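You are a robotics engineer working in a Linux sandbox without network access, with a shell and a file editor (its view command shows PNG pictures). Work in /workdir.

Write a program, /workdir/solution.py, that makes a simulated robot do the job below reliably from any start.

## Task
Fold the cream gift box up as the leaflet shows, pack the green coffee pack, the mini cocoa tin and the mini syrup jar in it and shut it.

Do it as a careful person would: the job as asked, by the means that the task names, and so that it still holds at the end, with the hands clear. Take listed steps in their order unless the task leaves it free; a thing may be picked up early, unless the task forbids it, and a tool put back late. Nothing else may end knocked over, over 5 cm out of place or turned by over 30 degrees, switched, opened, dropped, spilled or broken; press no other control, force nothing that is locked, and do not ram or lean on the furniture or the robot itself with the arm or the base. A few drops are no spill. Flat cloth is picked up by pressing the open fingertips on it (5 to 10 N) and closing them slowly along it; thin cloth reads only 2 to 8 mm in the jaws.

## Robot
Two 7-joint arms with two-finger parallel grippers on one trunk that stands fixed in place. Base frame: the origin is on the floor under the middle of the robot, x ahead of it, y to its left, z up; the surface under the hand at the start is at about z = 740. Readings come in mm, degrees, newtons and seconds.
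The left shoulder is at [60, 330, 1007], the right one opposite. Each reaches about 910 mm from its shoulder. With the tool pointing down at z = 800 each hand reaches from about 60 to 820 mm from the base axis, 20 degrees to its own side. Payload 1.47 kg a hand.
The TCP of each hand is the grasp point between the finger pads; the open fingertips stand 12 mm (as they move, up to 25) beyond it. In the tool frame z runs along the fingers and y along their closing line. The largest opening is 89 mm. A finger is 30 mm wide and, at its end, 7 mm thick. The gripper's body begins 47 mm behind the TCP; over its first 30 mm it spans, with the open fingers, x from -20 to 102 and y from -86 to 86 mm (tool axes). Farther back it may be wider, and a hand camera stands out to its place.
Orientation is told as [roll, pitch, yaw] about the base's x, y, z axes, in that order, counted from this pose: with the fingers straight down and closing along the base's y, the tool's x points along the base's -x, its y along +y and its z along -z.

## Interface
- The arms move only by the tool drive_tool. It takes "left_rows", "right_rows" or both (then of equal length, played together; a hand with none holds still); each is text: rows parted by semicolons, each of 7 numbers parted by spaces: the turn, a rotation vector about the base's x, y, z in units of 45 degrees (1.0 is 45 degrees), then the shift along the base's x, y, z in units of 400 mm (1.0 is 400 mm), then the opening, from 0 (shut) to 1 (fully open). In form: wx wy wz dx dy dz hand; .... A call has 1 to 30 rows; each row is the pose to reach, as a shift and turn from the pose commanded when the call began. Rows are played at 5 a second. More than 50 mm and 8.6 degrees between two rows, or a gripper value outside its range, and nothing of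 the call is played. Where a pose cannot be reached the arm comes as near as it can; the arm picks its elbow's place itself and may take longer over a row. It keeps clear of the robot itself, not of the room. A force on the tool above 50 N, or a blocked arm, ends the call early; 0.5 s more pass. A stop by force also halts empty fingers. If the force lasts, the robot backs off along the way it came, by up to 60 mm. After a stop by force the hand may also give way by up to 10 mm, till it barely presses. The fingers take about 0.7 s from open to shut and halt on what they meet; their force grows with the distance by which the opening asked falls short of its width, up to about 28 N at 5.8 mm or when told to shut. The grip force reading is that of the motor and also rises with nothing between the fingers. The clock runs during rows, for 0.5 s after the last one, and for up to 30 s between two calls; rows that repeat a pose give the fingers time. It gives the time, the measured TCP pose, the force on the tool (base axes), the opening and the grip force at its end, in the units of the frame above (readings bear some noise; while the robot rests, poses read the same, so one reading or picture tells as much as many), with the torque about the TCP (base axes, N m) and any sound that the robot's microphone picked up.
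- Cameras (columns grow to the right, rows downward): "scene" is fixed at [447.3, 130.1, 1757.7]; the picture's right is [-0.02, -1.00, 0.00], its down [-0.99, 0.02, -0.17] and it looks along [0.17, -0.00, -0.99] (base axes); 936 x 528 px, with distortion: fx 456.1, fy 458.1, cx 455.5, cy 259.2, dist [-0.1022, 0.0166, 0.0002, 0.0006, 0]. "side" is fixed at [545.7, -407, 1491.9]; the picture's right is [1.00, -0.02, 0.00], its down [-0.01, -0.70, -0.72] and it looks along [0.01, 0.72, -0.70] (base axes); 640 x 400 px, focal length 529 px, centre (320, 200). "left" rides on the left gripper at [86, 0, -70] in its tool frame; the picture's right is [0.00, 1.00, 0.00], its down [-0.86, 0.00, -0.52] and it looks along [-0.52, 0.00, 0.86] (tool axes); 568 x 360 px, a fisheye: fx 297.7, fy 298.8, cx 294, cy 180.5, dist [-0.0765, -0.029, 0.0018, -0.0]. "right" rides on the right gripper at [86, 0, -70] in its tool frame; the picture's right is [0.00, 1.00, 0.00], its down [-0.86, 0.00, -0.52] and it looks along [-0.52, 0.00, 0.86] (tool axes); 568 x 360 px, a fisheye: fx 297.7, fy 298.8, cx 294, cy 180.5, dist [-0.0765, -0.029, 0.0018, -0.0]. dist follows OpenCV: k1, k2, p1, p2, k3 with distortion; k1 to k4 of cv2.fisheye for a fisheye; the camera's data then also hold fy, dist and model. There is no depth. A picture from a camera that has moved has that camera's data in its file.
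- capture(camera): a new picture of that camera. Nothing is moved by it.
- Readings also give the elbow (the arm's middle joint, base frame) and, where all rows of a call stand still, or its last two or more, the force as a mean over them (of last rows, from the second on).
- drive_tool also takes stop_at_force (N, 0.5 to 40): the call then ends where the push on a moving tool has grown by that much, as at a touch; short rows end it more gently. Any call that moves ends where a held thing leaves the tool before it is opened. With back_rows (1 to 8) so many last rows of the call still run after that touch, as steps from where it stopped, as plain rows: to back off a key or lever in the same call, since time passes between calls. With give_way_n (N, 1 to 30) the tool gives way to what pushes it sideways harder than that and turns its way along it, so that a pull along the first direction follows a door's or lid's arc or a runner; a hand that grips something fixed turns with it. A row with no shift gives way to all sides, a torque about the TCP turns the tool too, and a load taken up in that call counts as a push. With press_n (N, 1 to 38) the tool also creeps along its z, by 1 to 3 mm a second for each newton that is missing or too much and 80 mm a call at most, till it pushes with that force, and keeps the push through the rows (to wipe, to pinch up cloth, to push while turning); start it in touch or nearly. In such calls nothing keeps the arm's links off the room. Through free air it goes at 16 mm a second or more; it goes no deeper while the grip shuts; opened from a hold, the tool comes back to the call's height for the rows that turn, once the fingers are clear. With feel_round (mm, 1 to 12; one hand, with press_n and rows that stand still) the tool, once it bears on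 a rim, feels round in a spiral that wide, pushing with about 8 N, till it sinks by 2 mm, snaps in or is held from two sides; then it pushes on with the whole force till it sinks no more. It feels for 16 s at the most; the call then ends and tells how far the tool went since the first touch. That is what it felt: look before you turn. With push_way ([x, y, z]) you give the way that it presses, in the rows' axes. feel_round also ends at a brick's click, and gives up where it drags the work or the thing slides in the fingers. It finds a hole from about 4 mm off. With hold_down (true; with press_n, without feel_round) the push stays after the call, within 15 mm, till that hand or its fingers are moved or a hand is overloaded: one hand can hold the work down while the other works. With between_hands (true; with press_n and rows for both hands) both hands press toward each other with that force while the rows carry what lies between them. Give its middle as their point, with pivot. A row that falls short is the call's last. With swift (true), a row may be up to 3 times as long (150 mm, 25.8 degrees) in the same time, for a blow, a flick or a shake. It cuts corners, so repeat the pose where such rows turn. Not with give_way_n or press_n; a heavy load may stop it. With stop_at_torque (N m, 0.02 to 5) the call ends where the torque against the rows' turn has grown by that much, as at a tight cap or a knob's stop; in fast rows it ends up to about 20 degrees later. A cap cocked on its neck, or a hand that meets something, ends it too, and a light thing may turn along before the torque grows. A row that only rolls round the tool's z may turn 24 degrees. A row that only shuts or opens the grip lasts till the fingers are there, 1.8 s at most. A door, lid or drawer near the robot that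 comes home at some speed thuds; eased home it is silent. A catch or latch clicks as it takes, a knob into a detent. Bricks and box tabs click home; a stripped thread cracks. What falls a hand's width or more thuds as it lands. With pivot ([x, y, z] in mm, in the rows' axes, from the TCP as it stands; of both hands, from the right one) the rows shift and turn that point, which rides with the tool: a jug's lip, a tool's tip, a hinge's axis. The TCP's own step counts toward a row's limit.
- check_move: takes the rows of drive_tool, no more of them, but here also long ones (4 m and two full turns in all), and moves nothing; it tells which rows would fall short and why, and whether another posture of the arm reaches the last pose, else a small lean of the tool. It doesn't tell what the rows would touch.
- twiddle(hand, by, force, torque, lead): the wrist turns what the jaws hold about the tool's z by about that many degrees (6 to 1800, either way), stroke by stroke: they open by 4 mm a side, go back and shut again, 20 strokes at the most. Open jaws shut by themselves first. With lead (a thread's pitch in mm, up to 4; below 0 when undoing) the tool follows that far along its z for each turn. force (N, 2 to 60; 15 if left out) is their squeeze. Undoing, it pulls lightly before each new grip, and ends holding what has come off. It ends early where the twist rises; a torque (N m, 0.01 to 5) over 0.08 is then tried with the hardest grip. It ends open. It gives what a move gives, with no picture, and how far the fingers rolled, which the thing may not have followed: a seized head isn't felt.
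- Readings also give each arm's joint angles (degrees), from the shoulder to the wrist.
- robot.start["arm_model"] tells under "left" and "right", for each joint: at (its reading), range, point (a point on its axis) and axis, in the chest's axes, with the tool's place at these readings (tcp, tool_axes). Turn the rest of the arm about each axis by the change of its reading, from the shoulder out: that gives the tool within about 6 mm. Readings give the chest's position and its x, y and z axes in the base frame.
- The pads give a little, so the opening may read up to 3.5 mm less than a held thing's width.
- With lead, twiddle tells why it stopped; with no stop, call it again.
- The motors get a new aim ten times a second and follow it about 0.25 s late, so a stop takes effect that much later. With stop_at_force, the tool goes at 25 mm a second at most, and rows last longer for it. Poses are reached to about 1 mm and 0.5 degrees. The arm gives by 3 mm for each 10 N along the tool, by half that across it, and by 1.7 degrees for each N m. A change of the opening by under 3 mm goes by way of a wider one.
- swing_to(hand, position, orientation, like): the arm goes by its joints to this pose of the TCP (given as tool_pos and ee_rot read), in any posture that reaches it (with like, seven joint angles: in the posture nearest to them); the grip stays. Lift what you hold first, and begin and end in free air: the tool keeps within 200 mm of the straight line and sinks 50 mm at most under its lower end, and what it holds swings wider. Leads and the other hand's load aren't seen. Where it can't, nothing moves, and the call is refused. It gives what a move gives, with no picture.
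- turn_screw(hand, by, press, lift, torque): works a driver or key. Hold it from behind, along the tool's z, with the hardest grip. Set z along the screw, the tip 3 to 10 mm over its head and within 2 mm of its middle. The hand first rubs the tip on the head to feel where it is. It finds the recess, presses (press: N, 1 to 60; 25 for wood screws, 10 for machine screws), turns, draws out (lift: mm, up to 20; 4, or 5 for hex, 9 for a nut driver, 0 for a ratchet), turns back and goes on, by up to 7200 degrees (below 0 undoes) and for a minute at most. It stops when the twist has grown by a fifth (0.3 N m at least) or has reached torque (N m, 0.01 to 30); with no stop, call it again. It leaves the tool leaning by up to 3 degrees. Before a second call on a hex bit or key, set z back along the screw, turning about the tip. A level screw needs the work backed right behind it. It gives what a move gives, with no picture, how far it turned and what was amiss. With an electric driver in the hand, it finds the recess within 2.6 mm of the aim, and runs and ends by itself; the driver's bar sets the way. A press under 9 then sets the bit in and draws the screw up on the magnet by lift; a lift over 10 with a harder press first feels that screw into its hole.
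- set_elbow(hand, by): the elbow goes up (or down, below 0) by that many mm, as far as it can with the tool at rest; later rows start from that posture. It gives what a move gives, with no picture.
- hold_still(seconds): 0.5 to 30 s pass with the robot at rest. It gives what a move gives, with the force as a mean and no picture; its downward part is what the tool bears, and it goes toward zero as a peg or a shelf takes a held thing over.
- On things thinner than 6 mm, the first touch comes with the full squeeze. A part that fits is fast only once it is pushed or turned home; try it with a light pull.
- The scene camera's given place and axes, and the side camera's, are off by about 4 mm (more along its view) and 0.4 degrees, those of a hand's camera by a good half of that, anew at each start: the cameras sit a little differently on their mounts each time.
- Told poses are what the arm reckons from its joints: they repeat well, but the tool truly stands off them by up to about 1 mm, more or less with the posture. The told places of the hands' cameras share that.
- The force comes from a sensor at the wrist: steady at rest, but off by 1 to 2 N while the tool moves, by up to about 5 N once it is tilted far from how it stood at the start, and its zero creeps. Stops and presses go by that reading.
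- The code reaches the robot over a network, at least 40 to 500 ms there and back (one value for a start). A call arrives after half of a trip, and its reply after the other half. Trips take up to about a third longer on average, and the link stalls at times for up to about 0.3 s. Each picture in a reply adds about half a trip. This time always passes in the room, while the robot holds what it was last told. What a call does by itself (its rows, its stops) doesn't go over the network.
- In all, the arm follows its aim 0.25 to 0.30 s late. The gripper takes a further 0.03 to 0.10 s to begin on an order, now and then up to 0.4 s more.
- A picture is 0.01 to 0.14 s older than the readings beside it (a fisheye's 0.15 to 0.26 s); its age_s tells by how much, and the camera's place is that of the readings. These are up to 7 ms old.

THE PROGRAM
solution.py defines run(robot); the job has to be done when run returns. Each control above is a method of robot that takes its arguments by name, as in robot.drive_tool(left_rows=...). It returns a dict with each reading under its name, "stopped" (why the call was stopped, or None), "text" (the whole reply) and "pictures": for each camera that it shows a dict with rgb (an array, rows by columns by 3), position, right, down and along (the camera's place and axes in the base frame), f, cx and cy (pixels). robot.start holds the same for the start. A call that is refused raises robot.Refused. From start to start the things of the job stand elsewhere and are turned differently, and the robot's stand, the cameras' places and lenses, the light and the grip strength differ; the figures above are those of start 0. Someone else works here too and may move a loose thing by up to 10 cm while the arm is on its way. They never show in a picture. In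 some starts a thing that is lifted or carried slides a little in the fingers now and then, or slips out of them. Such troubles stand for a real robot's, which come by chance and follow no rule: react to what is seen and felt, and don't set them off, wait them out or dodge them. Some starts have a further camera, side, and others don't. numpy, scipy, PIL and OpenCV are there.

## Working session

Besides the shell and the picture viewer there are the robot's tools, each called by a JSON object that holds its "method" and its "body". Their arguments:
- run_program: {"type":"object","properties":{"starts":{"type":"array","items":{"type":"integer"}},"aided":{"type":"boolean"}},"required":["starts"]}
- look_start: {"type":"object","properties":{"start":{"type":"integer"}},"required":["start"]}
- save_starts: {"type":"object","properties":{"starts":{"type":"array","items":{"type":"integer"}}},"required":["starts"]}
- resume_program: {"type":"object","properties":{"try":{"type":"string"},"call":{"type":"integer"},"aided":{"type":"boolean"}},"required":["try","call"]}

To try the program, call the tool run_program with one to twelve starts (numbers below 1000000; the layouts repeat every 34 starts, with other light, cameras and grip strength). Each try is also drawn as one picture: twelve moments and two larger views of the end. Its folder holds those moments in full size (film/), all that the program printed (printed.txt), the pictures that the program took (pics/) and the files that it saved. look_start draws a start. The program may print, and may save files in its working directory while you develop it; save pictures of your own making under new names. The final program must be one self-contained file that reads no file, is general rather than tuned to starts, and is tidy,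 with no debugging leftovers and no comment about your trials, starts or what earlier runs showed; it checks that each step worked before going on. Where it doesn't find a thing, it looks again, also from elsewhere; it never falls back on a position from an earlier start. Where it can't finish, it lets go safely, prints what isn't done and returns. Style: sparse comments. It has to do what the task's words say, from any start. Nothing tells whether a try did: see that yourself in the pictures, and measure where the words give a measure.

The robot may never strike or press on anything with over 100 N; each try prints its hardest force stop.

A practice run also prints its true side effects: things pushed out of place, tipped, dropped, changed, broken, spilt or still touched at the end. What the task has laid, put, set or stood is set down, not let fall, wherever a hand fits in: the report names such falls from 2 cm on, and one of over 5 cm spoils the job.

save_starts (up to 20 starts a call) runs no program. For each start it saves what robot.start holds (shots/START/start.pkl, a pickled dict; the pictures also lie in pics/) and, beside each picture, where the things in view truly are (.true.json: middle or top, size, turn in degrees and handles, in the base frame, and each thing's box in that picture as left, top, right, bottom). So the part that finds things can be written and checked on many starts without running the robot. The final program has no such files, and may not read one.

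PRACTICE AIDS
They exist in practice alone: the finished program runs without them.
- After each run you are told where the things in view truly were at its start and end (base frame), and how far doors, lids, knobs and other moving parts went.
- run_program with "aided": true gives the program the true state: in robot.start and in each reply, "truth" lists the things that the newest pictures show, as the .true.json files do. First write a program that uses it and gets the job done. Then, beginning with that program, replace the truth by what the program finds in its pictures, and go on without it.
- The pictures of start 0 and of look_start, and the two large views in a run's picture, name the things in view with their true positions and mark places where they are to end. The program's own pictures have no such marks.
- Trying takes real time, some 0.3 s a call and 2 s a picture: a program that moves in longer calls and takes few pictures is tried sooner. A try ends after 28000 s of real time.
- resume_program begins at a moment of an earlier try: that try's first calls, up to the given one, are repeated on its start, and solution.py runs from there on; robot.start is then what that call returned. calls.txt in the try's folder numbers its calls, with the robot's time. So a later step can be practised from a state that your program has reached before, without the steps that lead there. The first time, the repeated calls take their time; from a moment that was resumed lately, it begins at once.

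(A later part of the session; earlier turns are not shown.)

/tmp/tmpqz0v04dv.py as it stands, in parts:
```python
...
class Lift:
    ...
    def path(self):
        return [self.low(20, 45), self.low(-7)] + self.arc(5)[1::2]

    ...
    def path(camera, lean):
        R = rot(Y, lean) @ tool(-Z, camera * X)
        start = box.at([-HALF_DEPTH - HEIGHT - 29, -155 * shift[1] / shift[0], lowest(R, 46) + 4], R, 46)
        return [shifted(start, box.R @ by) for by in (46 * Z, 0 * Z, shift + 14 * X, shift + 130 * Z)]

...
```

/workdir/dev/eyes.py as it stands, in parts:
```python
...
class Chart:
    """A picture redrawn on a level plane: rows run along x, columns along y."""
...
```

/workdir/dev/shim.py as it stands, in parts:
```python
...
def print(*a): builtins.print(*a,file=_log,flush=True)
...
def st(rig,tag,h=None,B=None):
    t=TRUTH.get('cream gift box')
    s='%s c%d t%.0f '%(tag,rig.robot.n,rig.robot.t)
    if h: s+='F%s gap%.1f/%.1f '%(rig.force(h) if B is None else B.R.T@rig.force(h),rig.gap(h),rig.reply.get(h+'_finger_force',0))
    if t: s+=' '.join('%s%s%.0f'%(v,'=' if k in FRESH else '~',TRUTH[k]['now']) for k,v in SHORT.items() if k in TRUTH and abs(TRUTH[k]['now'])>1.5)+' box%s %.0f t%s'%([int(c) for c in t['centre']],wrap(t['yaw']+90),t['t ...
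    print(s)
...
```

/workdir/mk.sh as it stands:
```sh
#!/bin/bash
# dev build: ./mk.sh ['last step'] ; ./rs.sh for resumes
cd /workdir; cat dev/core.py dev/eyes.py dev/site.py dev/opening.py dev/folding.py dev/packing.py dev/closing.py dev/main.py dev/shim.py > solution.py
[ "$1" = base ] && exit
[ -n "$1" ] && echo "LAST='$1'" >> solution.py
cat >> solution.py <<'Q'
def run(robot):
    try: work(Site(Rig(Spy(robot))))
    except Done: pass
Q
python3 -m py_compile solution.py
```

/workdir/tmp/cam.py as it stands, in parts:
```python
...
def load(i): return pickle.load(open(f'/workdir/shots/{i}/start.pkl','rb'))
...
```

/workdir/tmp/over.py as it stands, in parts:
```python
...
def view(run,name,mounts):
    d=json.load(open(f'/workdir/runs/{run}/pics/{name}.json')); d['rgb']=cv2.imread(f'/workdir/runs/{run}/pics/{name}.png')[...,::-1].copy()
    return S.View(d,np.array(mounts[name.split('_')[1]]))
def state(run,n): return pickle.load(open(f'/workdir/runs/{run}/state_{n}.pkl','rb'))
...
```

```bash
cd /workdir; cat dev/core.py; cat dev/main.py
```

```text
import functools
import heapq
import itertools
import re

import cv2
import numpy as np
from scipy import ndimage, optimize
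from scipy.spatial.transform import Rotation

X, Y, Z = np.eye(3)
DOWN = np.diag([-1., 1., -1.])
HANDS = ('left', 'right')
SIDE = {'left': 1, 'right': -1}
HAND = {1: 'left', -1: 'right'}
OTHER = {'left': 'right', 'right': 'left'}
TABLE = 740.
SPAN = 88.7
AMPLE = 24.
CARRY, HOVER = 68., 100.
MAST = np.array([-105., 0.])


class Trouble(Exception):
    pass


def unit(v):
    v = np.asarray(v, float)
    return v / np.linalg.norm(v)


def rot(axis, deg):
    return Rotation.from_rotvec(unit(axis) * np.radians(deg)).as_matrix()


def rotvec(R):
    return Rotation.from_matrix(R).as_rotvec()


def wrap(deg):
    return (deg + 180) % 360 - 180


def sin(deg):
    return np.sin(np.radians(deg))


def cos(deg):
    return np.cos(np.radians(deg))


def tool(fingers, camera):
    """Tool orientation from the way the fingers point and the side the camera is on."""
    z = unit(fingers)
    x = unit(camera - z * (camera @ z))
    return np.stack([x, np.cross(z, x), z], 1)


def tip(gap, x=0., y=0.):
    """A point level with the fingertips, in the tool frame."""
    return np.array([x, y, np.interp(gap / SPAN, [0, .25, .5, .75, 1], [23.7, 24.6, 23.3, 19, 11.7])])


class Frame:
    def __init__(self, o, R):
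        self.o, self.R = np.asarray(o, float), R

    @staticmethod
    def flat(x, y, yaw):
        return Frame([x, y, TABLE], rot(Z, yaw))

    @property
    def yaw(self):
        return np.degrees(np.arctan2(self.R[1, 0], self.R[0, 0]))

    def out(self, p):
        return self.o + np.asarray(p, float) @ self.R.T

    def into(self, p):
        return (np.asarray(p, float) - self.o) @ self.R

    def sub(self, p, R=np.eye(3)):
        return Frame(self.out(p), self.R @ R)

    def at(self, p, R, gap, point=None):
        """The pose (TCP, orientation, gap) that puts a point of the tool, by default its tip, at p."""
        R = self.R @ R
        return self.out(p) - R @ (tip(gap) if point is None else point), R, gap


WORLD = Frame(np.zeros(3), np.eye(3))


def shifted(pose, by, gap=None):
    return pose[0] + by, pose[1], pose[2] if gap is None else gap


def backed(pose, mm, gap=None):
    return shifted(pose, -mm * pose[1][:, 2], gap)


def raised(pose, height):
    return shifted(pose, Z * max(0, TABLE + height - pose[0][2]))


def turned(pose, point, axis, deg):
    R = rot(axis, deg)
    return point + R @ (pose[0] - point), R @ pose[1], pose[2]


def between(a, b, k):
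    turn = Rotation.from_rotvec(rotvec(b[1] @ a[1].T) * k).as_matrix()
    return a[0] + (b[0] - a[0]) * k, turn @ a[1], a[2] + (b[2] - a[2]) * k


def rows_needed(a, b, step, turn):
    return int(max(np.linalg.norm(b[0] - a[0]) / step, np.degrees(np.linalg.norm(rotvec(b[1] @ a[1].T))) / turn,
                   abs(b[2] - a[2]) / max(step, 4), 1e-3) - 1e-6) + 1


def dense(path, step, turn):
    out = []
    for a, b in zip(path, path[1:]):
        n = rows_needed(a, b, step, turn)
        out += [between(a, b, (k + 1) / n) for k in range(n)]
    return out


class Arm:
    RADII = np.array([56, 56, 58, 56, 52, 54, 50, 30, 46, 56, 54, 50, 50, 28, 24, 24, 24.])
    LINKS = 11
    HAND = np.array([[0, 0, -150], [-5, 0, -90], [86, 0, -70], [0, 40, -50], [0, -40, -50], [0, 0, 2.]])

    def __init__(self, model, chest, side):
        self.side = side
        self.axes = np.array([unit(a) for a in model['axis']])
        self.points = np.array(model['point']) + chest
        self.zero = np.array(model['at'])
        self.tcp = np.array(model['tcp']) + chest
        self.R = Rotation.from_matrix(np.array(model['tool_axes']).T).as_matrix()
        self.low, self.high = np.array(model['range']).T
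        self.low[3] += 15  # The elbow is never quite straight.
        self.K = np.array([np.cross(np.eye(3), a) for a in self.axes])
        self.KK = self.K @ self.K

    def fk(self, q):
        d = (q - self.zero)[:, None, None]
        R, t, P, A = np.eye(3), np.zeros(3), [], []
        for a, p, Q in zip(self.axes, self.points, np.eye(3) + sin(d) * self.K + (1 - cos(d)) * self.KK):
            P.append(R @ p + t)
            A.append(R @ a)
            R = R @ Q
            t = P[-1] - R @ p
        return R @ self.tcp + t, R @ self.R, np.array(P), np.array(A)

    def ik(self, q, p, R, tries=12):
        """Least joint motion from q, as the rows are played. Gives the joints, the miss and the free direction."""
        for _ in range(tries):
            t, Q, P, A = self.fk(q)
            D = R @ Q.T
            e = np.r_[(p - t) / 300, D[2, 1] - D[1, 2], D[0, 2] - D[2, 0], D[1, 0] - D[0, 1]] * [1, 1, 1, .5, .5, .5]
            J = np.vstack([np.cross(A, t - P).T / 300, A.T])
            if np.abs(e).max() < 2e-3:
                break
            d = J.T @ np.linalg.solve(J @ J.T + 1e-4 * np.eye(6), e)
            q = q + np.degrees(d * min(1, .3 / np.abs(d).max()))
        return q, np.abs(e).max() * 300, J

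    def postures(self, p, R):
        """Postures that reach a pose: elbow up, then swung round to either side."""
        sign = np.sign(self.axes[0, 2])
        w = p - R[:, 2] * 247 - self.points[0]
        q = np.array([sign * np.degrees(np.arctan2(w[1], w[0])), 20, 0, 100, 0, 60, 0])
        for pose in dense([(*self.fk(q)[:2], 0), (p, R, 0)], 60, 20):
            q, miss, J = self.ik(q, *pose[:2])
        found = [q]
        for way in (1, -1):
            q, last = found[0], way * np.array([1., 0, -1, 0, 0, 0, 0])
            for k in range(10):
                free = np.linalg.svd(self.ik(q, p, R)[2])[2][-1]
                last = free * np.sign(free @ last)
                q = self.ik(q + 14 * last, p, R)[0]
                found += [q] * (k % 2)
        return [wrap(q) for q in found] if miss < 2 else []

    def spheres(self, q):
        """The links as spheres; the housings of elbow and wrist stand out to the arm's own side."""
        t, R, P, A = self.fk(q)
        upper, fore = P[3] - P[1], A[4] * ((P[3] - P[5]) @ A[4])
        elbow, wrist = self.side * A[3], self.side * A[5]
        return np.array([P[1] + .35 * upper + 20 * elbow, P[1] + .7 * upper, P[3], P[3] + 68 * elbow,
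                         P[5] + fore + 50 * elbow, P[5] + .75 * fore + 10 * elbow, P[5] + .48 * fore,
                         P[5] + .22 * fore + 70 * wrist, P[5] + 58 * wrist, P[5], t - 235 * R[:, 2],
                         *(t + self.HAND @ R.T)])


class Plan:
    """A way to the start of a path: rows out, perhaps a swing of the joints, and rows back."""

    def __init__(self, least, cost, path, first, out, swing=None, back=()):
        self.least, self.path, self.first = least, path, first
        self.score = min(least, 40) - cost - .3 * max(abs(first[2]) - 45, 0)
        self.out, self.swing, self.back, self.number = out, swing, back, 0


class Rig:
    def __init__(self, robot):
        self.robot, self.reply = robot, robot.start
        chest = np.array(robot.start['chest position'])
        self.arm = {h: Arm(robot.start['arm_model'][h], chest, SIDE[h]) for h in HANDS}
        self.cmd = {h: (*self.pose(h), min(self.gap(h), SPAN)) for h in HANDS}
        self.wall, self.leaflet, self.solids, self.others = np.inf, None, [], None
        self.held, self.clicks = {}, 0

    def pose(self, h):
        R = Rotation.from_euler('xyz', self.reply[h + '_ee_rot'], degrees=True).as_matrix() @ DOWN
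        return np.array(self.reply[h + '_tool_pos'], float), R

    def point(self, h, point):
        p, R = self.pose(h)
        return p + R @ point

    def gap(self, h):
        return self.reply[h + '_finger_gap']

    def force(self, h):
        return np.array(self.reply[h + '_force'], float)

    def joints(self, h):
        return np.array(self.reply[h + '_joint angles'], float)

    def astray(self, h):
        """How much farther a hand is from its commanded pose than its load accounts for."""
        (p, R), (aim, aimed, _) = self.pose(h), self.cmd[h]
        return np.linalg.norm(p - aim) + 100 * np.linalg.norm(rotvec(R @ aimed.T)) - np.linalg.norm(self.force(h))

    def play(self, paths, step=45., turn=8., touch=None):
        """Moves one hand, or both in step, through lists of poses. A push that grows by touch (N) is an error."""
        paths = {h: [self.cmd[h]] + list(path) for h, path in paths.items()}
        rows = {h: [] for h in paths}
        for i in range(max(map(len, paths.values())) - 1):
            legs = {h: (p[min(i, len(p) - 1)], p[min(i + 1, len(p) - 1)]) for h, p in paths.items()}
            n = max(rows_needed(*leg, step, turn) for leg in legs.values())
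            for h, leg in legs.items():
                rows[h] += [between(*leg, (k + 1) / n) for k in range(n)]
        if not rows[h]:
            return
        for i in range(0, len(rows[h]), 30):
            part = {h: r[i:i + 30] for h, r in rows.items()}
            for h, r in part.items():
                self.guard(h, r)
            self.reply = self.robot.drive_tool(**{h + '_rows': self.text(h, r) for h, r in part.items()},
                                               **({'stop_at_force': touch} if touch else {}))
            stopped = self.reply['stopped']
            self.clicks += 'click' in str(self.reply.get('heard'))
            for h, r in part.items():
                moved = np.linalg.norm(r[-1][0] - self.cmd[h][0]) > 5
                self.cmd[h] = r[-1]
                if moved and self.astray(h) > 20:
                    stopped = stopped or 'the %s hand fell short' % h
                if stopped or moved and self.astray(h) > 4:
                    note(self, 'resync %.1f' % self.astray(h), h)
                    self.cmd[h] = (*self.pose(h), min(self.gap(h), SPAN) if stopped and h not in self.held else r[-1][2])
            for hand, (what, least) in list(self.held.items()):
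                if self.gap(hand) < least:
                    del self.held[hand]
                    raise Trouble('the %s slipped out of the fingers' % what)
            if stopped and 'left the tool' in stopped:
                # Card that gives way in the jaws reads like a lost load.
                done = i + int((re.findall(r'row (\d+)', stopped) or [len(part[h])])[0])
                return self.play({h: r[max(done - 2, 0):] for h, r in rows.items()}, step, turn, touch)
            if stopped:
                raise Trouble('a move was stopped: ' + stopped)

    def guard(self, h, rows):
        q, arm = self.joints(h), self.arm[h]
        limit = max(self.wall, (arm.spheres(q)[:, 1] + arm.RADII).max()) + 6
        for pose in rows:
            q = arm.ik(q, *pose[:2])[0]
            if (arm.spheres(q)[:, 1] + arm.RADII).max() > limit:
                raise Trouble('the %s arm would meet the wall' % h)

    def text(self, h, rows):
        p0, R0, _ = self.cmd[h]
        return ';'.join(' '.join('%.5f' % v for v in (*np.degrees(rotvec(R @ R0.T)) / 45, *(p - p0) / 400,
                                                      np.clip(gap / SPAN, 0, 1))) for p, R, gap in rows)

    def perform(self, h, *legs):
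        """Enters and plays legs (hand, poses, step, action afterwards) in which the other hand has a part too."""
        self.enter(h, [pose for leg in legs if leg[0] == h for pose in leg[1]])
        for hand, poses, step, *after in legs:
            self.go(hand, *poses, step=step, turn=6)
            for action in after:
                action()

    def go(self, h, *path, **options):
        return self.play({h: path}, **options)

    def move(self, h, by, **options):
        return self.go(h, shifted(self.cmd[h], by), **options)

    def grip(self, h, gap):
        self.cmd[h] = shifted(self.cmd[h], 0, gap)
        self.go(h, self.cmd[h])
        return self.gap(h)

    def take(self, h, what, least, most):
        """Shuts the fingers on something whose thickness lies between these bounds."""
        gap = self.grip(h, 0)
        if gap > most:
            self.grip(h, min(gap + 10, SPAN))
            gap = self.grip(h, 0)
        note(self, 'take ' + what, h)
        self.held[h] = what, min(gap, least)
        if not least < gap < most:
            raise Trouble('the %s is not in the fingers: they read %.1f mm' % (what, gap))

    def holder(self, what):
        return next((h for h, held in self.held.items() if held[0] == what), None)

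    def release(self, h, gap, far):
        self.held.pop(h, None)
        self.grip(h, gap)
        self.go(h, backed(self.cmd[h], far), step=25)

    def bear(self, h, force, rest=0.):
        """Gives way, or pushes on, until the hand bears down with this force and has no sideways load."""
        for _ in range(9):
            f = self.force(h) - rest
            if abs(f[2] - force) < 3.5 and np.hypot(*f[:2]) < 2.5:
                break
            self.move(h, np.clip([f[0] / 2.2, f[1] / 2.2, (f[2] - force) / 2.6], -5, 5), step=2.5)

    def feel(self, h, way, force, far, step):
        """Steps along a direction until the push, read at rest, has grown by force."""
        rest = self.force(h)
        for _ in range(int(far / step) + 1):
            self.move(h, way * step)
            push = (rest - self.force(h)) @ way
            if push >= force:
                return push
        return None

    def press(self, h, force):
        """Bears down on what lies just under the hand."""
        rest = self.force(h)
        if self.feel(h, -Z, 3, 12, 2.) is None:
            raise Trouble('nothing to press on')
        self.bear(h, force, rest)

    def from_leaflet(self, points):
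        x, y, z = np.moveaxis(self.leaflet.into(points), -1, 0)
        return np.maximum.reduce([.48 * z - .88 * x, z - 270, np.abs(y) - 215])

    def room(self, h, q, transit=False, alone=False):
        """The least clearance (mm) of a posture from joint limits, the room and the other arm; in transit, the work too."""
        arm = self.arm[h]
        c, r, n = arm.spheres(q), arm.RADII, arm.LINKS
        gaps = [3 * np.minimum(q - arm.low, arm.high - q), self.wall - c[:, 1] - r, c[:n, 2] - r[:n] - TABLE,
                np.linalg.norm(c[:, :2] - MAST, axis=1) - r - 35]
        if not alone:
            gaps.append(np.linalg.norm(c[:, None] - self.others[:, None], axis=3) - r[:, None] - r - 20)
            gaps[-1][:, n:, n:] += 35 if transit else 60
        if self.leaflet:
            gaps.append(self.from_leaflet(c) - r)
        if transit:
            gaps.append(c[:, 2] - r - TABLE - 25)
            for frame, low, high in self.solids:
                p = frame.into(c)
                gaps.append(np.linalg.norm(p - np.clip(p, low, high), axis=1) - r + 10)
        return min(g.min() for g in gaps)

    def rehearse(self, h, q, path, transit=False, floor=-499, alone=False):
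        """The least clearance along a path of poses played from a posture, and the posture at its end."""
        least = np.inf
        for pose in dense(path, 45, 15):
            q, miss, _ = self.arm[h].ik(q, *pose[:2])
            # Near a singular shoulder or wrist there is no telling which way the arm turns.
            regular = 3 * np.hypot(q[[1, 5]], (np.abs(q[[2, 4]]) - 90) / 2).min() - 30
            least = min(least, max(regular, 2), self.room(h, q, transit, alone) if miss < 2 else -500)
            if least < floor:
                break
        return least, q

    def high(self, h, pose):
        """A pose of the same orientation above everything on the table, on the hand's own side."""
        wrist = pose[0] - 200 * pose[1][:, 2]
        wrist[0] = np.clip(wrist[0], 280, 430)
        wrist[1] = np.clip(wrist[1], 170, min(330, self.wall - 190)) if h == 'left' else np.clip(wrist[1], -380, -170)
        p = wrist + 200 * pose[1][:, 2]
        p[2] = max(p[2], TABLE + 260)
        return p, pose[1], pose[2]

    def plan(self, h, path, later):
        """The best way to the first pose of a path, for the sake of the whole path and of later poses."""
        now, plans = self.cmd[h], []

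        def best():
            return max(plans, key=lambda plan: plan.score)

        def leave(pose):
            """A hand that stands in a tight place is free to go, if that makes it no tighter."""
            least, q = self.rehearse(h, self.joints(h), [now, now, pose])
            return (max(least, 30) if least > tight - 3 else least), q

        def course(q, floor=-499):
            least, q = self.rehearse(h, q, path, False, floor)
            return min(least, self.rehearse(h, q, [path[-1], *later], False, floor, True)[0])

        tight = self.rehearse(h, self.joints(h), [now, now])[0]
        for cost, clear in enumerate((110, 180, 260)):
            over = [raised(now, clear), raised(path[0], clear)]
            a, q = leave(over[0])
            b, q = self.rehearse(h, q, over, True)
            c, q = self.rehearse(h, q, over[1:] + path[:1])
            plans.append(Plan(min(a, b, c, course(q)), 2 * cost, path, q, over + path[:1]))
            if best().score > AMPLE:
                return best()
        exits = []
        nearer = shifted(raised(now, 150), 60 * unit((self.arm[h].points[0] - now[0]) * [1, 1, 0]))
        for way in ([raised(now, 180)], [raised(now, 270)], [raised(backed(now, 70), 220)], [raised(now, 180), self.high(h, now)],
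                    [raised(now, 90), nearer, self.high(h, now)],
                    *[[raised(now, 90), turned(raised(now, 180), now[0], Z, angle)] for angle in (-40, 40)]):
            a, q = leave(way[0])
            b, q = self.rehearse(h, q, way, True)
            exits.append((min(a, b), q, way))
        for way in ([raised(path[0], 180)], [raised(path[0], 270)], [self.high(h, path[0]), raised(path[0], 180)]):
            for end in self.arm[h].postures(*way[0][:2]):
                floor = best().score + 5
                b, first = self.rehearse(h, end, way[:1] + way, True, floor)
                if b > floor:
                    c, first = self.rehearse(h, first, way[-1:] + path[:1], False, floor)
                    b = min(b, c, course(first, floor) if c > floor else c)
                for a, q, out in exits:
                    cost = 5 + .06 * np.abs(end - q)[:6].max() + len(way) + len(out)
                    if min(a, b, 40) - cost > best().score:
                        swung = min(self.room(h, q + k * (end - q), True) for k in np.linspace(.1, .9, 9))
                        plans.append(Plan(min(a, b, swung), cost, path, first, out, (way[0], end), way[1:] + path[:1]))
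        return best()

    def mind(self, h, plan=None):
        """Notes the room that an arm takes up: as it stands, or all along the path of a plan."""
        arm, postures = self.arm[h], [plan.first if plan else self.joints(h)]
        for pose in dense(plan.path if plan else [], 45, 15):
            postures.append(arm.ik(postures[-1], *pose[:2])[0])
        self.others = np.array([arm.spheres(q) for q in postures])

    def choose(self, h, paths, beside=None, enough=AMPLE, later=()):
        """The plan for whichever path suits the arm best; the first with enough room will do."""
        self.mind(OTHER[h], beside)
        plans = []
        for number, path in enumerate(paths):
            plans.append(self.plan(h, path, later))
            plans[-1].number = number
            if plans[-1].least > enough:
                break
        return max(plans, key=lambda plan: plan.score)

    def follow(self, h, plan):
        note(self, 'plan %d least %.0f%s' % (plan.number, plan.least, ' swing' * bool(plan.swing)), h)
        if plan.least < 0:
            raise Trouble('the %s arm has no room for its next move' % h)
        self.go(h, *plan.out)
        if plan.swing:
            self.swing(h, *plan.swing)
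            self.go(h, *plan.back)
        return plan

    def enter(self, h, *paths, **options):
        """Brings the hand to the first pose of one of these paths. The other one makes way if it is idle."""
        plan = self.choose(h, paths, **options)
        if plan.least < 12 and OTHER[h] not in self.held and 'beside' not in options:
            self.park(OTHER[h])
            plan = self.choose(h, paths, **options)
        return self.follow(h, plan)

    def park(self, *hands):
        """Takes hands out of the way, as far as there is room; one may have to wait for the other."""
        for h in hands * len(hands):
            place = [330, min(300, self.wall - 190) if h == 'left' else -380, TABLE + 260]
            if np.linalg.norm(self.cmd[h][0] - place) > 50:
                plan = self.choose(h, [[WORLD.at(place, tool(-Z, camera), 40)] for camera in (-Y, X, Y)])
                if plan.least > 1:
                    self.follow(h, plan)

    def swing(self, h, pose, q):
        angles = Rotation.from_matrix(pose[1] @ DOWN.T).as_euler('xyz', degrees=True)
        self.reply = self.robot.swing_to(hand=h, position=pose[0].tolist(), orientation=angles.tolist(), like=q.tolist())
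        self.cmd[h] = (pose[0], pose[1], self.cmd[h][2])
        if self.reply['stopped']:
            self.cmd[h] = (*self.pose(h), self.cmd[h][2])
            raise Trouble('a swing was stopped: ' + self.reply['stopped'])


def steps_for(site):
    return [('find the box', site.survey),
            ('raise the front wall', lambda: raise_front(site)),
            ('raise the back wall', lambda: raise_back(site)),
            ('turn in the left ears', lambda: fold_side(site, 1)),
            ('turn in the right ears', lambda: fold_side(site, -1)),
            ('lock the left wall', lambda: lock_left(site)),
            ('lock the right wall', lambda: lock_right(site)),
            *[('pack the ' + item.name, lambda item=item: pack(site, item)) for item in site.items],
            ('bend the tuck flap', lambda: bend_tuck(site)),
            ('fold the right wing', lambda: fold_wing(site, -1)),
            ('fold the left wing', lambda: fold_wing(site, 1)),
            ('shut the lid', lambda: shut_lid(site))]


def stand_back(site):
    """Sets down any load, lets go and takes both hands away."""
    rig = site.rig
    for h in HANDS:
        try:
            if h in rig.held and rig.gap(h) > 20:
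                rig.feel(h, -Z, 2, 90, 3)
            if h in rig.held:
                rig.release(h, min(rig.gap(h) + 18, SPAN), 70)
            elif rig.cmd[h][0][2] < TABLE + 150:
                rig.go(h, backed(rig.cmd[h], 70), step=15)
        except (Trouble, rig.robot.Refused) as trouble:
            print('While letting go:', trouble)
    try:
        rig.park(*HANDS)
    except (Trouble, rig.robot.Refused) as trouble:
        print('While moving away:', trouble)


def work(site):
    steps = steps_for(site)
    for number, (name, step) in enumerate(steps):
        for attempt in range(4):
            try:
                note(site.rig, '== ' + name)
                step()
                break
            except (Trouble, site.rig.robot.Refused) as trouble:
                print('Trouble in the step "%s": %s' % (name, trouble))
                stand_back(site)
        else:
            print('Not done:', ', '.join(name for name, _ in steps[number:]))
            return
    stand_back(site)
    print('The box is folded, packed and shut.')


def run(robot):
    work(Site(Rig(robot)))
```

```bash
cd /workdir; ./mk.sh >/dev/null; cat tmp/over.py | head -40; cat tmp/moved.py; python3 -c "
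import pickle
d=pickle.load(open('runs/068_start125/state_222.pkl','rb'))
print({k:d[k] for k in ('step','box','edges','wall','leaflet','items')})"; grep -n -i leaflet shots/23/pics/*scene.true.json | head; tail -40 runs/068_start125/log.txt | cut -c1-160
```

```text
import sys,json,pickle,glob,cv2,numpy as np,importlib.util,tempfile
_f=tempfile.mktemp('.py'); open(_f,'w').write(''.join(open('/workdir/dev/%s.py'%k).read() for k in 'core eyes site opening folding packing closing main'.split()))
_s=importlib.util.spec_from_file_location('S',_f); S=importlib.util.module_from_spec(_s); _s.loader.exec_module(S); np.set_printoptions(precision=1,suppress=True,linewidth=200); S.note=lambda *a:None
def view(run,name,mounts):
    d=json.load(open(f'/workdir/runs/{run}/pics/{name}.json')); d['rgb']=cv2.imread(f'/workdir/runs/{run}/pics/{name}.png')[...,::-1].copy()
    return S.View(d,np.array(mounts[name.split('_')[1]]))
def state(run,n): return pickle.load(open(f'/workdir/runs/{run}/state_{n}.pkl','rb'))
def draw(v,shapes,box,crop=None,k=2):
    im=cv2.resize(np.clip(v.rgb*1.4,0,255).astype(np.uint8)[...,::-1].copy(),None,fx=k,fy=k,interpolation=cv2.INTER_CUBIC)
    for faces,col in shapes:
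        for f,sure in faces:
            if sure:
                P=np.concatenate([np.linspace(a,b,5)[:-1] for a,b in zip(f,np.roll(f,-1,0))])
                cv2.polylines(im,[((v.pixels(box.out(P))+.5)*k).astype(np.int32)],True,col,1)
    if v.rgb.shape[0]==528:
        c=(v.pixels(box.o)*k).astype(int); im=im[max(c[1]-90*k,0):c[1]+60*k,max(c[0]-120*k,0):c[0]+120*k]
    else: im=im[::-1,::-1]
    return cv2.resize(im,(760,480))
import sys; sys.path.insert(0,'/workdir/tmp')
from mock import *
import mock as M
PRE=pickle.load(open('/workdir/tmp/prepack.pkl','rb'))
def site_at(i):
    l=L[i]; d=PRE[i]; m=Mock(pickle.load(open(f'/workdir/shots/{i}/start.pkl','rb'))); m.q=dict(d['q']); m.c=dict(d['c']); m.start.update(m.reply())
    s=S.Site(S.Rig(m)); s.edges=l['edges']; s.rig.wall=l['edges'][2]; s.rig.leaflet=S.Frame.flat(*l['leaflet']); s.box=S.Frame(*d['box']); s.loose=d['loose']; s.shape(dict(d['angles']))
    for it,p in zip(s.items,l['items']): it.frame=S.Frame.flat(p[0],p[1],p[2]+90)
    return s
def cases(i,n):
    rng=np.random.default_rng(i); out=[]
    for k in range(3):
        s=site_at(i); it=s.items[k]; got=0
        for j in s.items[:k]: j.packed=True
        while got<n:
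            a=rng.uniform(0,360); p=it.frame.o+rng.uniform(70,100)*np.array([cos(a),sin(a),0]); f=S.Frame.flat(p[0],p[1],it.frame.yaw+rng.uniform(-10,10))
            P=f.out(np.concatenate([S.ring(it.faces[0][0],8)[0]]))
            if s.clearance(P,it).min()>8 and P[:,0].min()>s.edges[0]+5: out.append((i,k,p[0],p[1],f.yaw)); got+=1
    return out
def setup(c):
    i,k,x,y,a=c; s=site_at(i); it=s.items[k]; it.frame=S.Frame.flat(x,y,a)
    for j in s.items[:k]: j.packed=True
    return s,it
def pick(s,it):
    S.Rig.feel=lambda r,h,way,force,far,step:(r.move(h,way*8),force)[1]
    for k in range(4):
        c=S.plan_pick(s,it)
        if c: return c[0],c[1]+(k,),c[2]
        S.draw_out(s,it)
    raise S.Trouble('x')
def test(c):
    s,it=setup(c); S.note=lambda *a:None; t0=time.time()
    try: plan,way,spot=pick(s,it); r=(plan.least,way,spot is None)
    except S.Trouble as e: r=(-999,None,None)
    return c,r,s.rig.wall-c[3],s.rig.from_leaflet(it.frame.o),time.time()-t0
if __name__=='__main__':
    import multiprocessing as mp
    C=[c for i in range(34) for c in cases(i,int(sys.argv[1]))] if sys.argv[1]!='bad' else pickle.load(open('/workdir/tmp/bad.pkl','rb'))
    with mp.Pool(2) as p: R=p.map(test,C,1)
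    bad=[r for r in R if r[1][0]<4 or r[1][1][3]]
    print(len(R),'cases; <4:',len(bad),'<0:',sum(r[1][0]<0 for r in R),'relay',sum(r[1][2] is False for r in R),'cpu max %.0f'%max(r[4] for r in R))
    for c,r,w,l,t in (R if sys.argv[1]=='bad' else bad): print(c[:2],np.round(c[2:]),'least %.0f'%r[0],r[1] and np.round(r[1]),'wall %.0f leaf %.0f reach %.0f cpu %.0f'%(w,l,np.hypot(c[2]-60,c[3]-330),t))
    if sys.argv[1]!='bad': pickle.dump([r[0] for r in bad],open('/workdir/tmp/bad.pkl','wb'))
{'step': 'pack the coffee pack', 'box': ([466.7542804367615, -35.95984845902027, 740.0], [[0.9999959058813035, 0.002861506706446702, 0.0], [-0.002861506706446702, 0.9999959058813035, 0.0], [0.0, 0.0, 1.0]]), 'edges': (np.float64(370.5), np.float64(-169.5), np.float64(483.0)), 'wall': np.float64(483.0), 'leaflet': ([758.5366495320928, 192.2237866353399, 740.0], [[0.9442628390151152, -0.3291924829869516, 0.0], [0.3291924829869516, 0.9442628390151152, 0.0], [0.0, 0.0, 0.9999999999999999]]), 'items': [(([744.3288150626605, 361.12777155989966, 740.0], [[-0.9328954937355436, -0.3601471890323685, 0.0], [0.3601471890323685, -0.9328954937355436, 0.0], [0.0, 0.0, 1.0]]), False), (([595.5807511598434, 287.1958961976605, 740.0], [[0.9851599655394675, -0.17163869697208525, 0.0], [0.17163869697208525, 0.9851599655394675, 0.0], [0.0, 0.0, 1.0]]), False), (([566.4540370507272, 376.9817796276363, 740.0], [[0.9245233401894309, -0.3811254300686033, 0.0], [0.3811254300686033, 0.9245233401894309, 0.0], [0.0, 0.0, 1.0]]), False)]}
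plan 0 least 38 swing L c162 t268 F[ 0.1 -0.1 -0.6] gap23.9/0.1 F=91 B=85 Lfe=86 Lbe~77 Lo~34 Rfe=90 Rbe=90 Ro=31 box[466, -35, 742] 0 t0
   swing left [ -11.  -15.   21.  143.   35.   45. -125.] [  -8.  -15.   18.  144.   34.   44. -124.] 275.9
down L c167 t285 F[ 0.1 -1.5  1.5] gap36.1/0.8 F~91 B~85 Lfe=89 Lbe=89 Lo=88 Lt=96 Li=55 Rfe=90 Rbe=90 Ro=31 box[466, -36, 741] 0 t0
squeezed L c169 t289 F[0.4 1.1 0.7] gap9.2/18.4 F~91 B~85 Lfe=90 Lbe=90 Lo=90 Lt=70 Li=110 Rfe=90 Rbe=90 Ro=30 box[466, -34, 742] 0 t0
   ! call 172  {'heard': 'click'}
drawn L c175 t295 F[ 1.  -3.4  8.9] gap9.2/7.9 F~91 B~85 Lfe=90 Lbe=89 Lo=90 Lt=86 Li=95 Rfe=90 Rbe=90 Ro=28 box[466, -35, 741] 0 t0
let go L c178 t299 F[ 0.4 -0.5 -0.1] gap0.0/21.2 F~91 B~85 Lfe=89 Lbe=89 Lo=89 Lt=85 Li=94 Rfe=90 Rbe=90 Ro=28 box[466, -35, 742] 0 t0
rim at 55.7 L c185 t306 F[-0.3  0.  18. ] gap0.0/22.0 F~91 B~85 Lfe=90 Lbe=90 Lo=90 Lt=94 Li=85 Rfe=90 Rbe=90 Ro=28 box[466, -35, 741] 0 t0
== lock the right wall c186 t307 F~91 B~85 Lfe=89 Lbe~90 Lo=89 Lt=94 Li=85 Rfe=90 Rbe=90 Ro=28 box[466, -35, 742] 0 t0
locate [465.4 -34.5] -0.0 share 0.28/0.28 c188 t307 F~91 B~85 Lfe=89 Lbe~90 Lo=89 Lt=94 Li=85 Rfe=90 Rbe=90 Ro=28 box[466, -35, 742] 0 t0
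plan 0 least 24 L c188 t307 F[ 0.2 -0.3 -0.6] gap0.0/21.1 F~91 B~85 Lfe=89 Lbe~90 Lo=89 Lt=94 Li=85 Rfe=90 Rbe=90 Ro=28 box[466, -35, 742] 0 t0
take side wall L c191 t313 F[ 0.3 -0.8  0.1] gap9.7/27.6 F~91 B~85 Lfe=90 Lbe=89 Lo=90 Lt=94 Li=87 Rfe=90 Rbe=90 Ro=28 box[466, -35, 742] 0 t0
locate [466.8 -36. ] -0.2 share 0.42/0.42 c196 t317 F=85 B~85 Lfe=89 Lbe=89 Lo=90 Lt=94 Li=87 Rfe=78 Rbe=76 Ro~16 box[467, -37, 741] 0 t0
plan 0 least 11 R c196 t317 F[-0.3  0.2 -0.2] gap29.9/0.0 F=85 B~85 Lfe=89 Lbe=89 Lo=90 Lt=94 Li=87 Rfe=78 Rbe=76 Ro~16 box[467, -37, 741] 0 t0
down R c199 t329 F[-0.4  1.3  1.5] gap36.1/0.8 F~85 B~85 Lfe=89 Lbe=89 Lo=90 Lt=94 Li=87 Rfe=89 Rbe=89 Ro=88 Rt=94 Ri=57 box[467, -35, 741] 0 t0
squeezed R c201 t334 F[-1.  -0.6 -0.1] gap9.7/13.1 F~85 B~85 Lfe=89 Lbe=89 Lo=90 Lt=94 Li=87 Rfe=90 Rbe=90 Ro=90 Rt=71 Ri=109 box[467, -36, 741] 0 t0
   ! call 203  {'heard': 'click'}
drawn R c207 t340 F[0.2 2.1 8.6] gap9.2/13.2 F~85 B~85 Lfe=89 Lbe=89 Lo=90 Lt=94 Li=87 Rfe=89 Rbe=89 Ro=90 Rt=83 Ri=98 box[467, -36, 741] 0 t0
let go R c210 t344 F[-0.6  0.2 -0.3] gap0.0/22.2 F~85 B~85 Lfe=89 Lbe=89 Lo=90 Lt=94 Li=87 Rfe=89 Rbe=89 Ro=89 Rt=83 Ri=96 box[467, -36, 741] 0 t0
rim at 56.0 R c216 t350 F[-2.8 -0.5 17.3] gap0.0/22.1 F~85 B~85 Lfe=89 Lbe=89 Lo=90 Lt=94 Li=87 Rfe=90 Rbe=90 Ro=90 Rt=92 Ri=87 box[467, -36, 741] 0 t0
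plan 0 least 51 swing R c219 t354 F[-0.3  0.2 -0.3] gap0.0/22.7 F~85 B~85 Lfe=89 Lbe~89 Lo=89 Lt=92 Li=87 Rfe=89 Rbe=89 Ro=89 Rt=92 Ri=87 box[466, -35, 741] 0 t
   swing right [-33. -43.  16. 142.  11.  80.  67.] [-33. -43.  17. 142.  12.  80.  67.] 360.8
== pack the coffee pack c222 t362 F=85 B=85 Lfe=89 Lbe=89 Lo=89 Lt=92 Li=87 Rfe~89 Rbe~89 Ro~89 Rt=92 Ri~87 box[466, -35, 741] 0 t0
spot coffee pack [744.5 361.4] 159 0.65 c223 t362 F=85 B=85 Lfe=89 Lbe=89 Lo=89 Lt=92 Li=87 Rfe~89 Rbe~89 Ro~89 Rt=92 Ri~87 box[466, -35, 741] 0 t0
plan 15 least -25 L c223 t362 F[ 0.4 -0.7  0. ] gap27.6/0.1 F=85 B=85 Lfe=89 Lbe=89 Lo=89 Lt=92 Li=87 Rfe~89 Rbe~89 Ro~89 Rt=92 Ri~87 box[466, -35, 741] 0 t0
Trouble in the step "pack the coffee pack": the left arm has no room for its next move
plan 0 least 35 L c224 t373 F[ 0.4 -0.5 -0.6] gap27.6/0.0 F=85 B=85 Lfe=89 Lbe=89 Lo=89 Lt=92 Li=87 Rfe~89 Rbe~89 Ro~89 Rt=92 Ri~87 box[466, -35, 741] 0 t0
== pack the coffee pack c225 t376 F~85 B~85 Lfe=89 Lbe=89 Lo=89 Lt=92 Li=87 Rfe=89 Rbe~89 Ro=89 Rt=92 Ri=87 box[466, -35, 741] 0 t0
spot coffee pack [745.1 360.9] 160 0.71 c226 t376 F~85 B~85 Lfe=89 Lbe=89 Lo=89 Lt=92 Li=87 Rfe=89 Rbe~89 Ro=89 Rt=92 Ri=87 box[466, -35, 741] 0 t0
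plan 15 least -25 L c226 t376 F[ 0.5 -0.4 -0.3] gap39.6/0.1 F~85 B~85 Lfe=89 Lbe=89 Lo=89 Lt=92 Li=87 Rfe=89 Rbe~89 Ro=89 Rt=92 Ri=87 box[466, -35, 741] 0 t0
Trouble in the step "pack the coffee pack": the left arm has no room for its next move
== pack the coffee pack c226 t376 F~85 B~85 Lfe=89 Lbe=89 Lo=89 Lt=92 Li=87 Rfe=89 Rbe~89 Ro=89 Rt=92 Ri=87 box[466, -35, 741] 0 t0
spot coffee pack [744.  361.4] 159 0.60 c227 t376 F~85 B~85 Lfe=89 Lbe=89 Lo=89 Lt=92 Li=87 Rfe=89 Rbe~89 Ro=89 Rt=92 Ri=87 box[466, -35, 741] 0 t0
plan 15 least -24 L c227 t376 F[ 0.5 -0.4 -0.3] gap39.6/0.1 F~85 B~85 Lfe=89 Lbe=89 Lo=89 Lt=92 Li=87 Rfe=89 Rbe~89 Ro=89 Rt=92 Ri=87 box[466, -35, 741] 0 t0
Trouble in the step "pack the coffee pack": the left arm has no room for its next move
== pack the coffee pack c227 t376 F~85 B~85 Lfe=89 Lbe=89 Lo=89 Lt=92 Li=87 Rfe=89 Rbe~89 Ro=89 Rt=92 Ri=87 box[466, -35, 741] 0 t0
spot coffee pack [744.4 361.4] 161 0.70 c228 t376 F~85 B~85 Lfe=89 Lbe=89 Lo=89 Lt=92 Li=87 Rfe=89 Rbe~89 Ro=89 Rt=92 Ri=87 box[466, -35, 741] 0 t0
plan 15 least -25 L c228 t376 F[ 0.5 -0.4 -0.3] gap39.6/0.1 F~85 B~85 Lfe=89 Lbe=89 Lo=89 Lt=92 Li=87 Rfe=89 Rbe~89 Ro=89 Rt=92 Ri=87 box[466, -35, 741] 0 t0
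Trouble in the step "pack the coffee pack": the left arm has no room for its next move
Not done: pack the coffee pack, pack the cocoa tin, pack the syrup jar, bend the tuck flap, fold the right wing, fold the left wing, shut the lid
```

```bash
cd /workdir; ls runs/068_start125/pics | head; cat tmp/mock.py | head -60; cat > tmp/leaf.py <<'E'
import sys; sys.path.insert(0,'/workdir/tmp')
from over import *
run='068_start125'; st=state(run,222)
name=sorted(n.split('/')[-1][:-4] for n in glob.glob(f'/workdir/runs/{run}/pics/*scene.png'))[1]
v=view(run,name,st['mounts']); c=S.Chart(v)
im=np.nan_to_num(c.rgb).astype(np.uint8)[::-1,::-1,::-1]
b=np.dstack([(~c.blue)*255]*3).astype(np.uint8)[::-1,::-1]
cv2.imwrite('/workdir/tmp/a.png',cv2.resize(np.hstack([im,b]),None,fx=2,fy=2))
E
python3 tmp/leaf.py
```

```text
000_left.json
000_left.png
000_right.json
000_right.png
000_scene.json
000_scene.png
000_side.json
000_side.png
005_scene.json
005_scene.png
import sys,pickle,time,io,traceback; sys.path.insert(0,'/workdir/tmp')
from sim import *
import importlib.util,shutil,tempfile
_f=tempfile.mktemp('.py'); open(_f,'w').write(''.join(open('/workdir/dev/%s.py'%k).read() for k in 'core eyes site opening folding packing closing main'.split()))
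_s=importlib.util.spec_from_file_location('S',_f); S=importlib.util.module_from_spec(_s); _s.loader.exec_module(S); np.set_printoptions(precision=1,suppress=True,linewidth=200)
L=pickle.load(open('/workdir/tmp/layouts.pkl','rb'))
L[23]['leaflet']=(815,196,5); L[25]['leaflet']=(820,130,0)
THR=int(os.environ.get('THR',5))
def mock(i,verbose=False,until=None):
    l=L[i]; start=pickle.load(open(f'/workdir/shots/{i}/start.pkl','rb')); out=[]; cur=['']; worst={}
    def note(rig,tag,h=None):
        if tag.startswith('=='): cur[0]=tag[3:]
        if tag.startswith('plan'):
            v=int(tag.split()[3]); worst[cur[0]]=min(worst.get(cur[0],99),v)
        if verbose and (not until or until==cur[0]): print(tag,h or '','t%.0f'%rig.robot.t)
    S.note=note; S.print=lambda *a: out.append(' '.join(map(str,a))) if not verbose else print(*a)
    def survey(s):
        s.edges=l['edges']; s.rig.wall=l['edges'][2]; s.rig.park('right'); s.rig.leaflet=Frame.flat(*l['leaflet']); s.box=Frame.flat(*l['box'])
        sides=[-X,-Y,X,Y]
        for _ in range(2):
            v,k=s.look_from(s.box.out([50,0,0]),sides); sides=[sides[k-2],sides[k-1],sides[k-3]] if len(sides)==4 else sides
        s.shape({})
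        for it,p in zip(s.items,l['items']): it.frame=Frame.flat(p[0],p[1],p[2]+90)
    T=S.Site
    T.survey=survey; T.look=lambda s,c:None; T.locate=lambda s,free=():0.; T.spot_items=lambda s,v:None; T.spot=lambda s,i,v:True; T.gauge=lambda s,n,a:(s.shape({n:a}),a)[1]
    def feel(s,h,way,force,far,step): s.move(h,way*(22 if far==32 else 3)); return force
    def take(s,h,what,a,b): s.grip(h,0); s.held[h]=what,-1
    S.Rig.feel=feel; S.Rig.take=take; S.Rig.press=lambda *a:None; S.Rig.bear=lambda s,*a:setattr(s,'clicks',s.clicks+1); S.met=lambda *a:(1,1)
    def lrun(s,rig,h,push): rig.go(h,s.low(20,8),s.low(-7),s.low(5),*s.swap(5),*s.arc(5)); return True
    S.Lift.run=lrun
    if not hasattr(S,'_sd'): S._sd=S.set_down
    def sd(site,put,width):
        h=site.rig.held['left'][0]; S._sd(site,put,width); it=[k for k in site.items if k.name==h][0]
        if np.linalg.norm((put[0]-site.box.o)[:2])>130:
            p=put[0]+put[1]@tip(put[2]); a=np.degrees(np.arctan2(-put[1][1,0],-put[1][0,0])); it.frame=Frame.flat(p[0],p[1],a+(90 if width>60 else 0)); out.append('relay '+h)
    S.set_down=sd
    if not hasattr(S,'_ch'): S._ch=S.Rig.choose
    def choose(s,h,paths,*a,**k):
        p=S._ch(s,h,paths,*a,**k)
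        if verbose and p.least<THR and (not until or until==cur[0]): print('LOW',h,p.least,p.number,len(paths)); explain(s,h,p.path+list(k.get('later',[])))
        return p
    S.Rig.choose=choose
    m=Mock(start); site=S.Site(S.Rig(m)); t0=time.time()
    for name,step in S.steps_for(site):
        note(site.rig,'== '+name)
        try: step()
        except S.Trouble as e:
            out.append('FAIL %s: %s'%(name,e))
            if 'seat' in name and 'did not' in str(e): out.pop(); continue
            break
        if name==until: break
    return site,'%2d home %s t%.0f cpu%.0f low %s %s'%(i,site.box.o[:2].round(),m.t,time.time()-t0,{k:v for k,v in worst.items() if v<12},out)
if __name__=='__main__':
    if sys.argv[1]=='v': print(mock(int(sys.argv[2]),True,*sys.argv[3:])[1])
    else:
        import multiprocessing as mp
        def f(i): return mock(i)[1]
        with mp.Pool(2) as p:
            for r in p.imap(f,range(34) if sys.argv[1]=='all' else map(int,sys.argv[1:])): print(r,flush=True)
```

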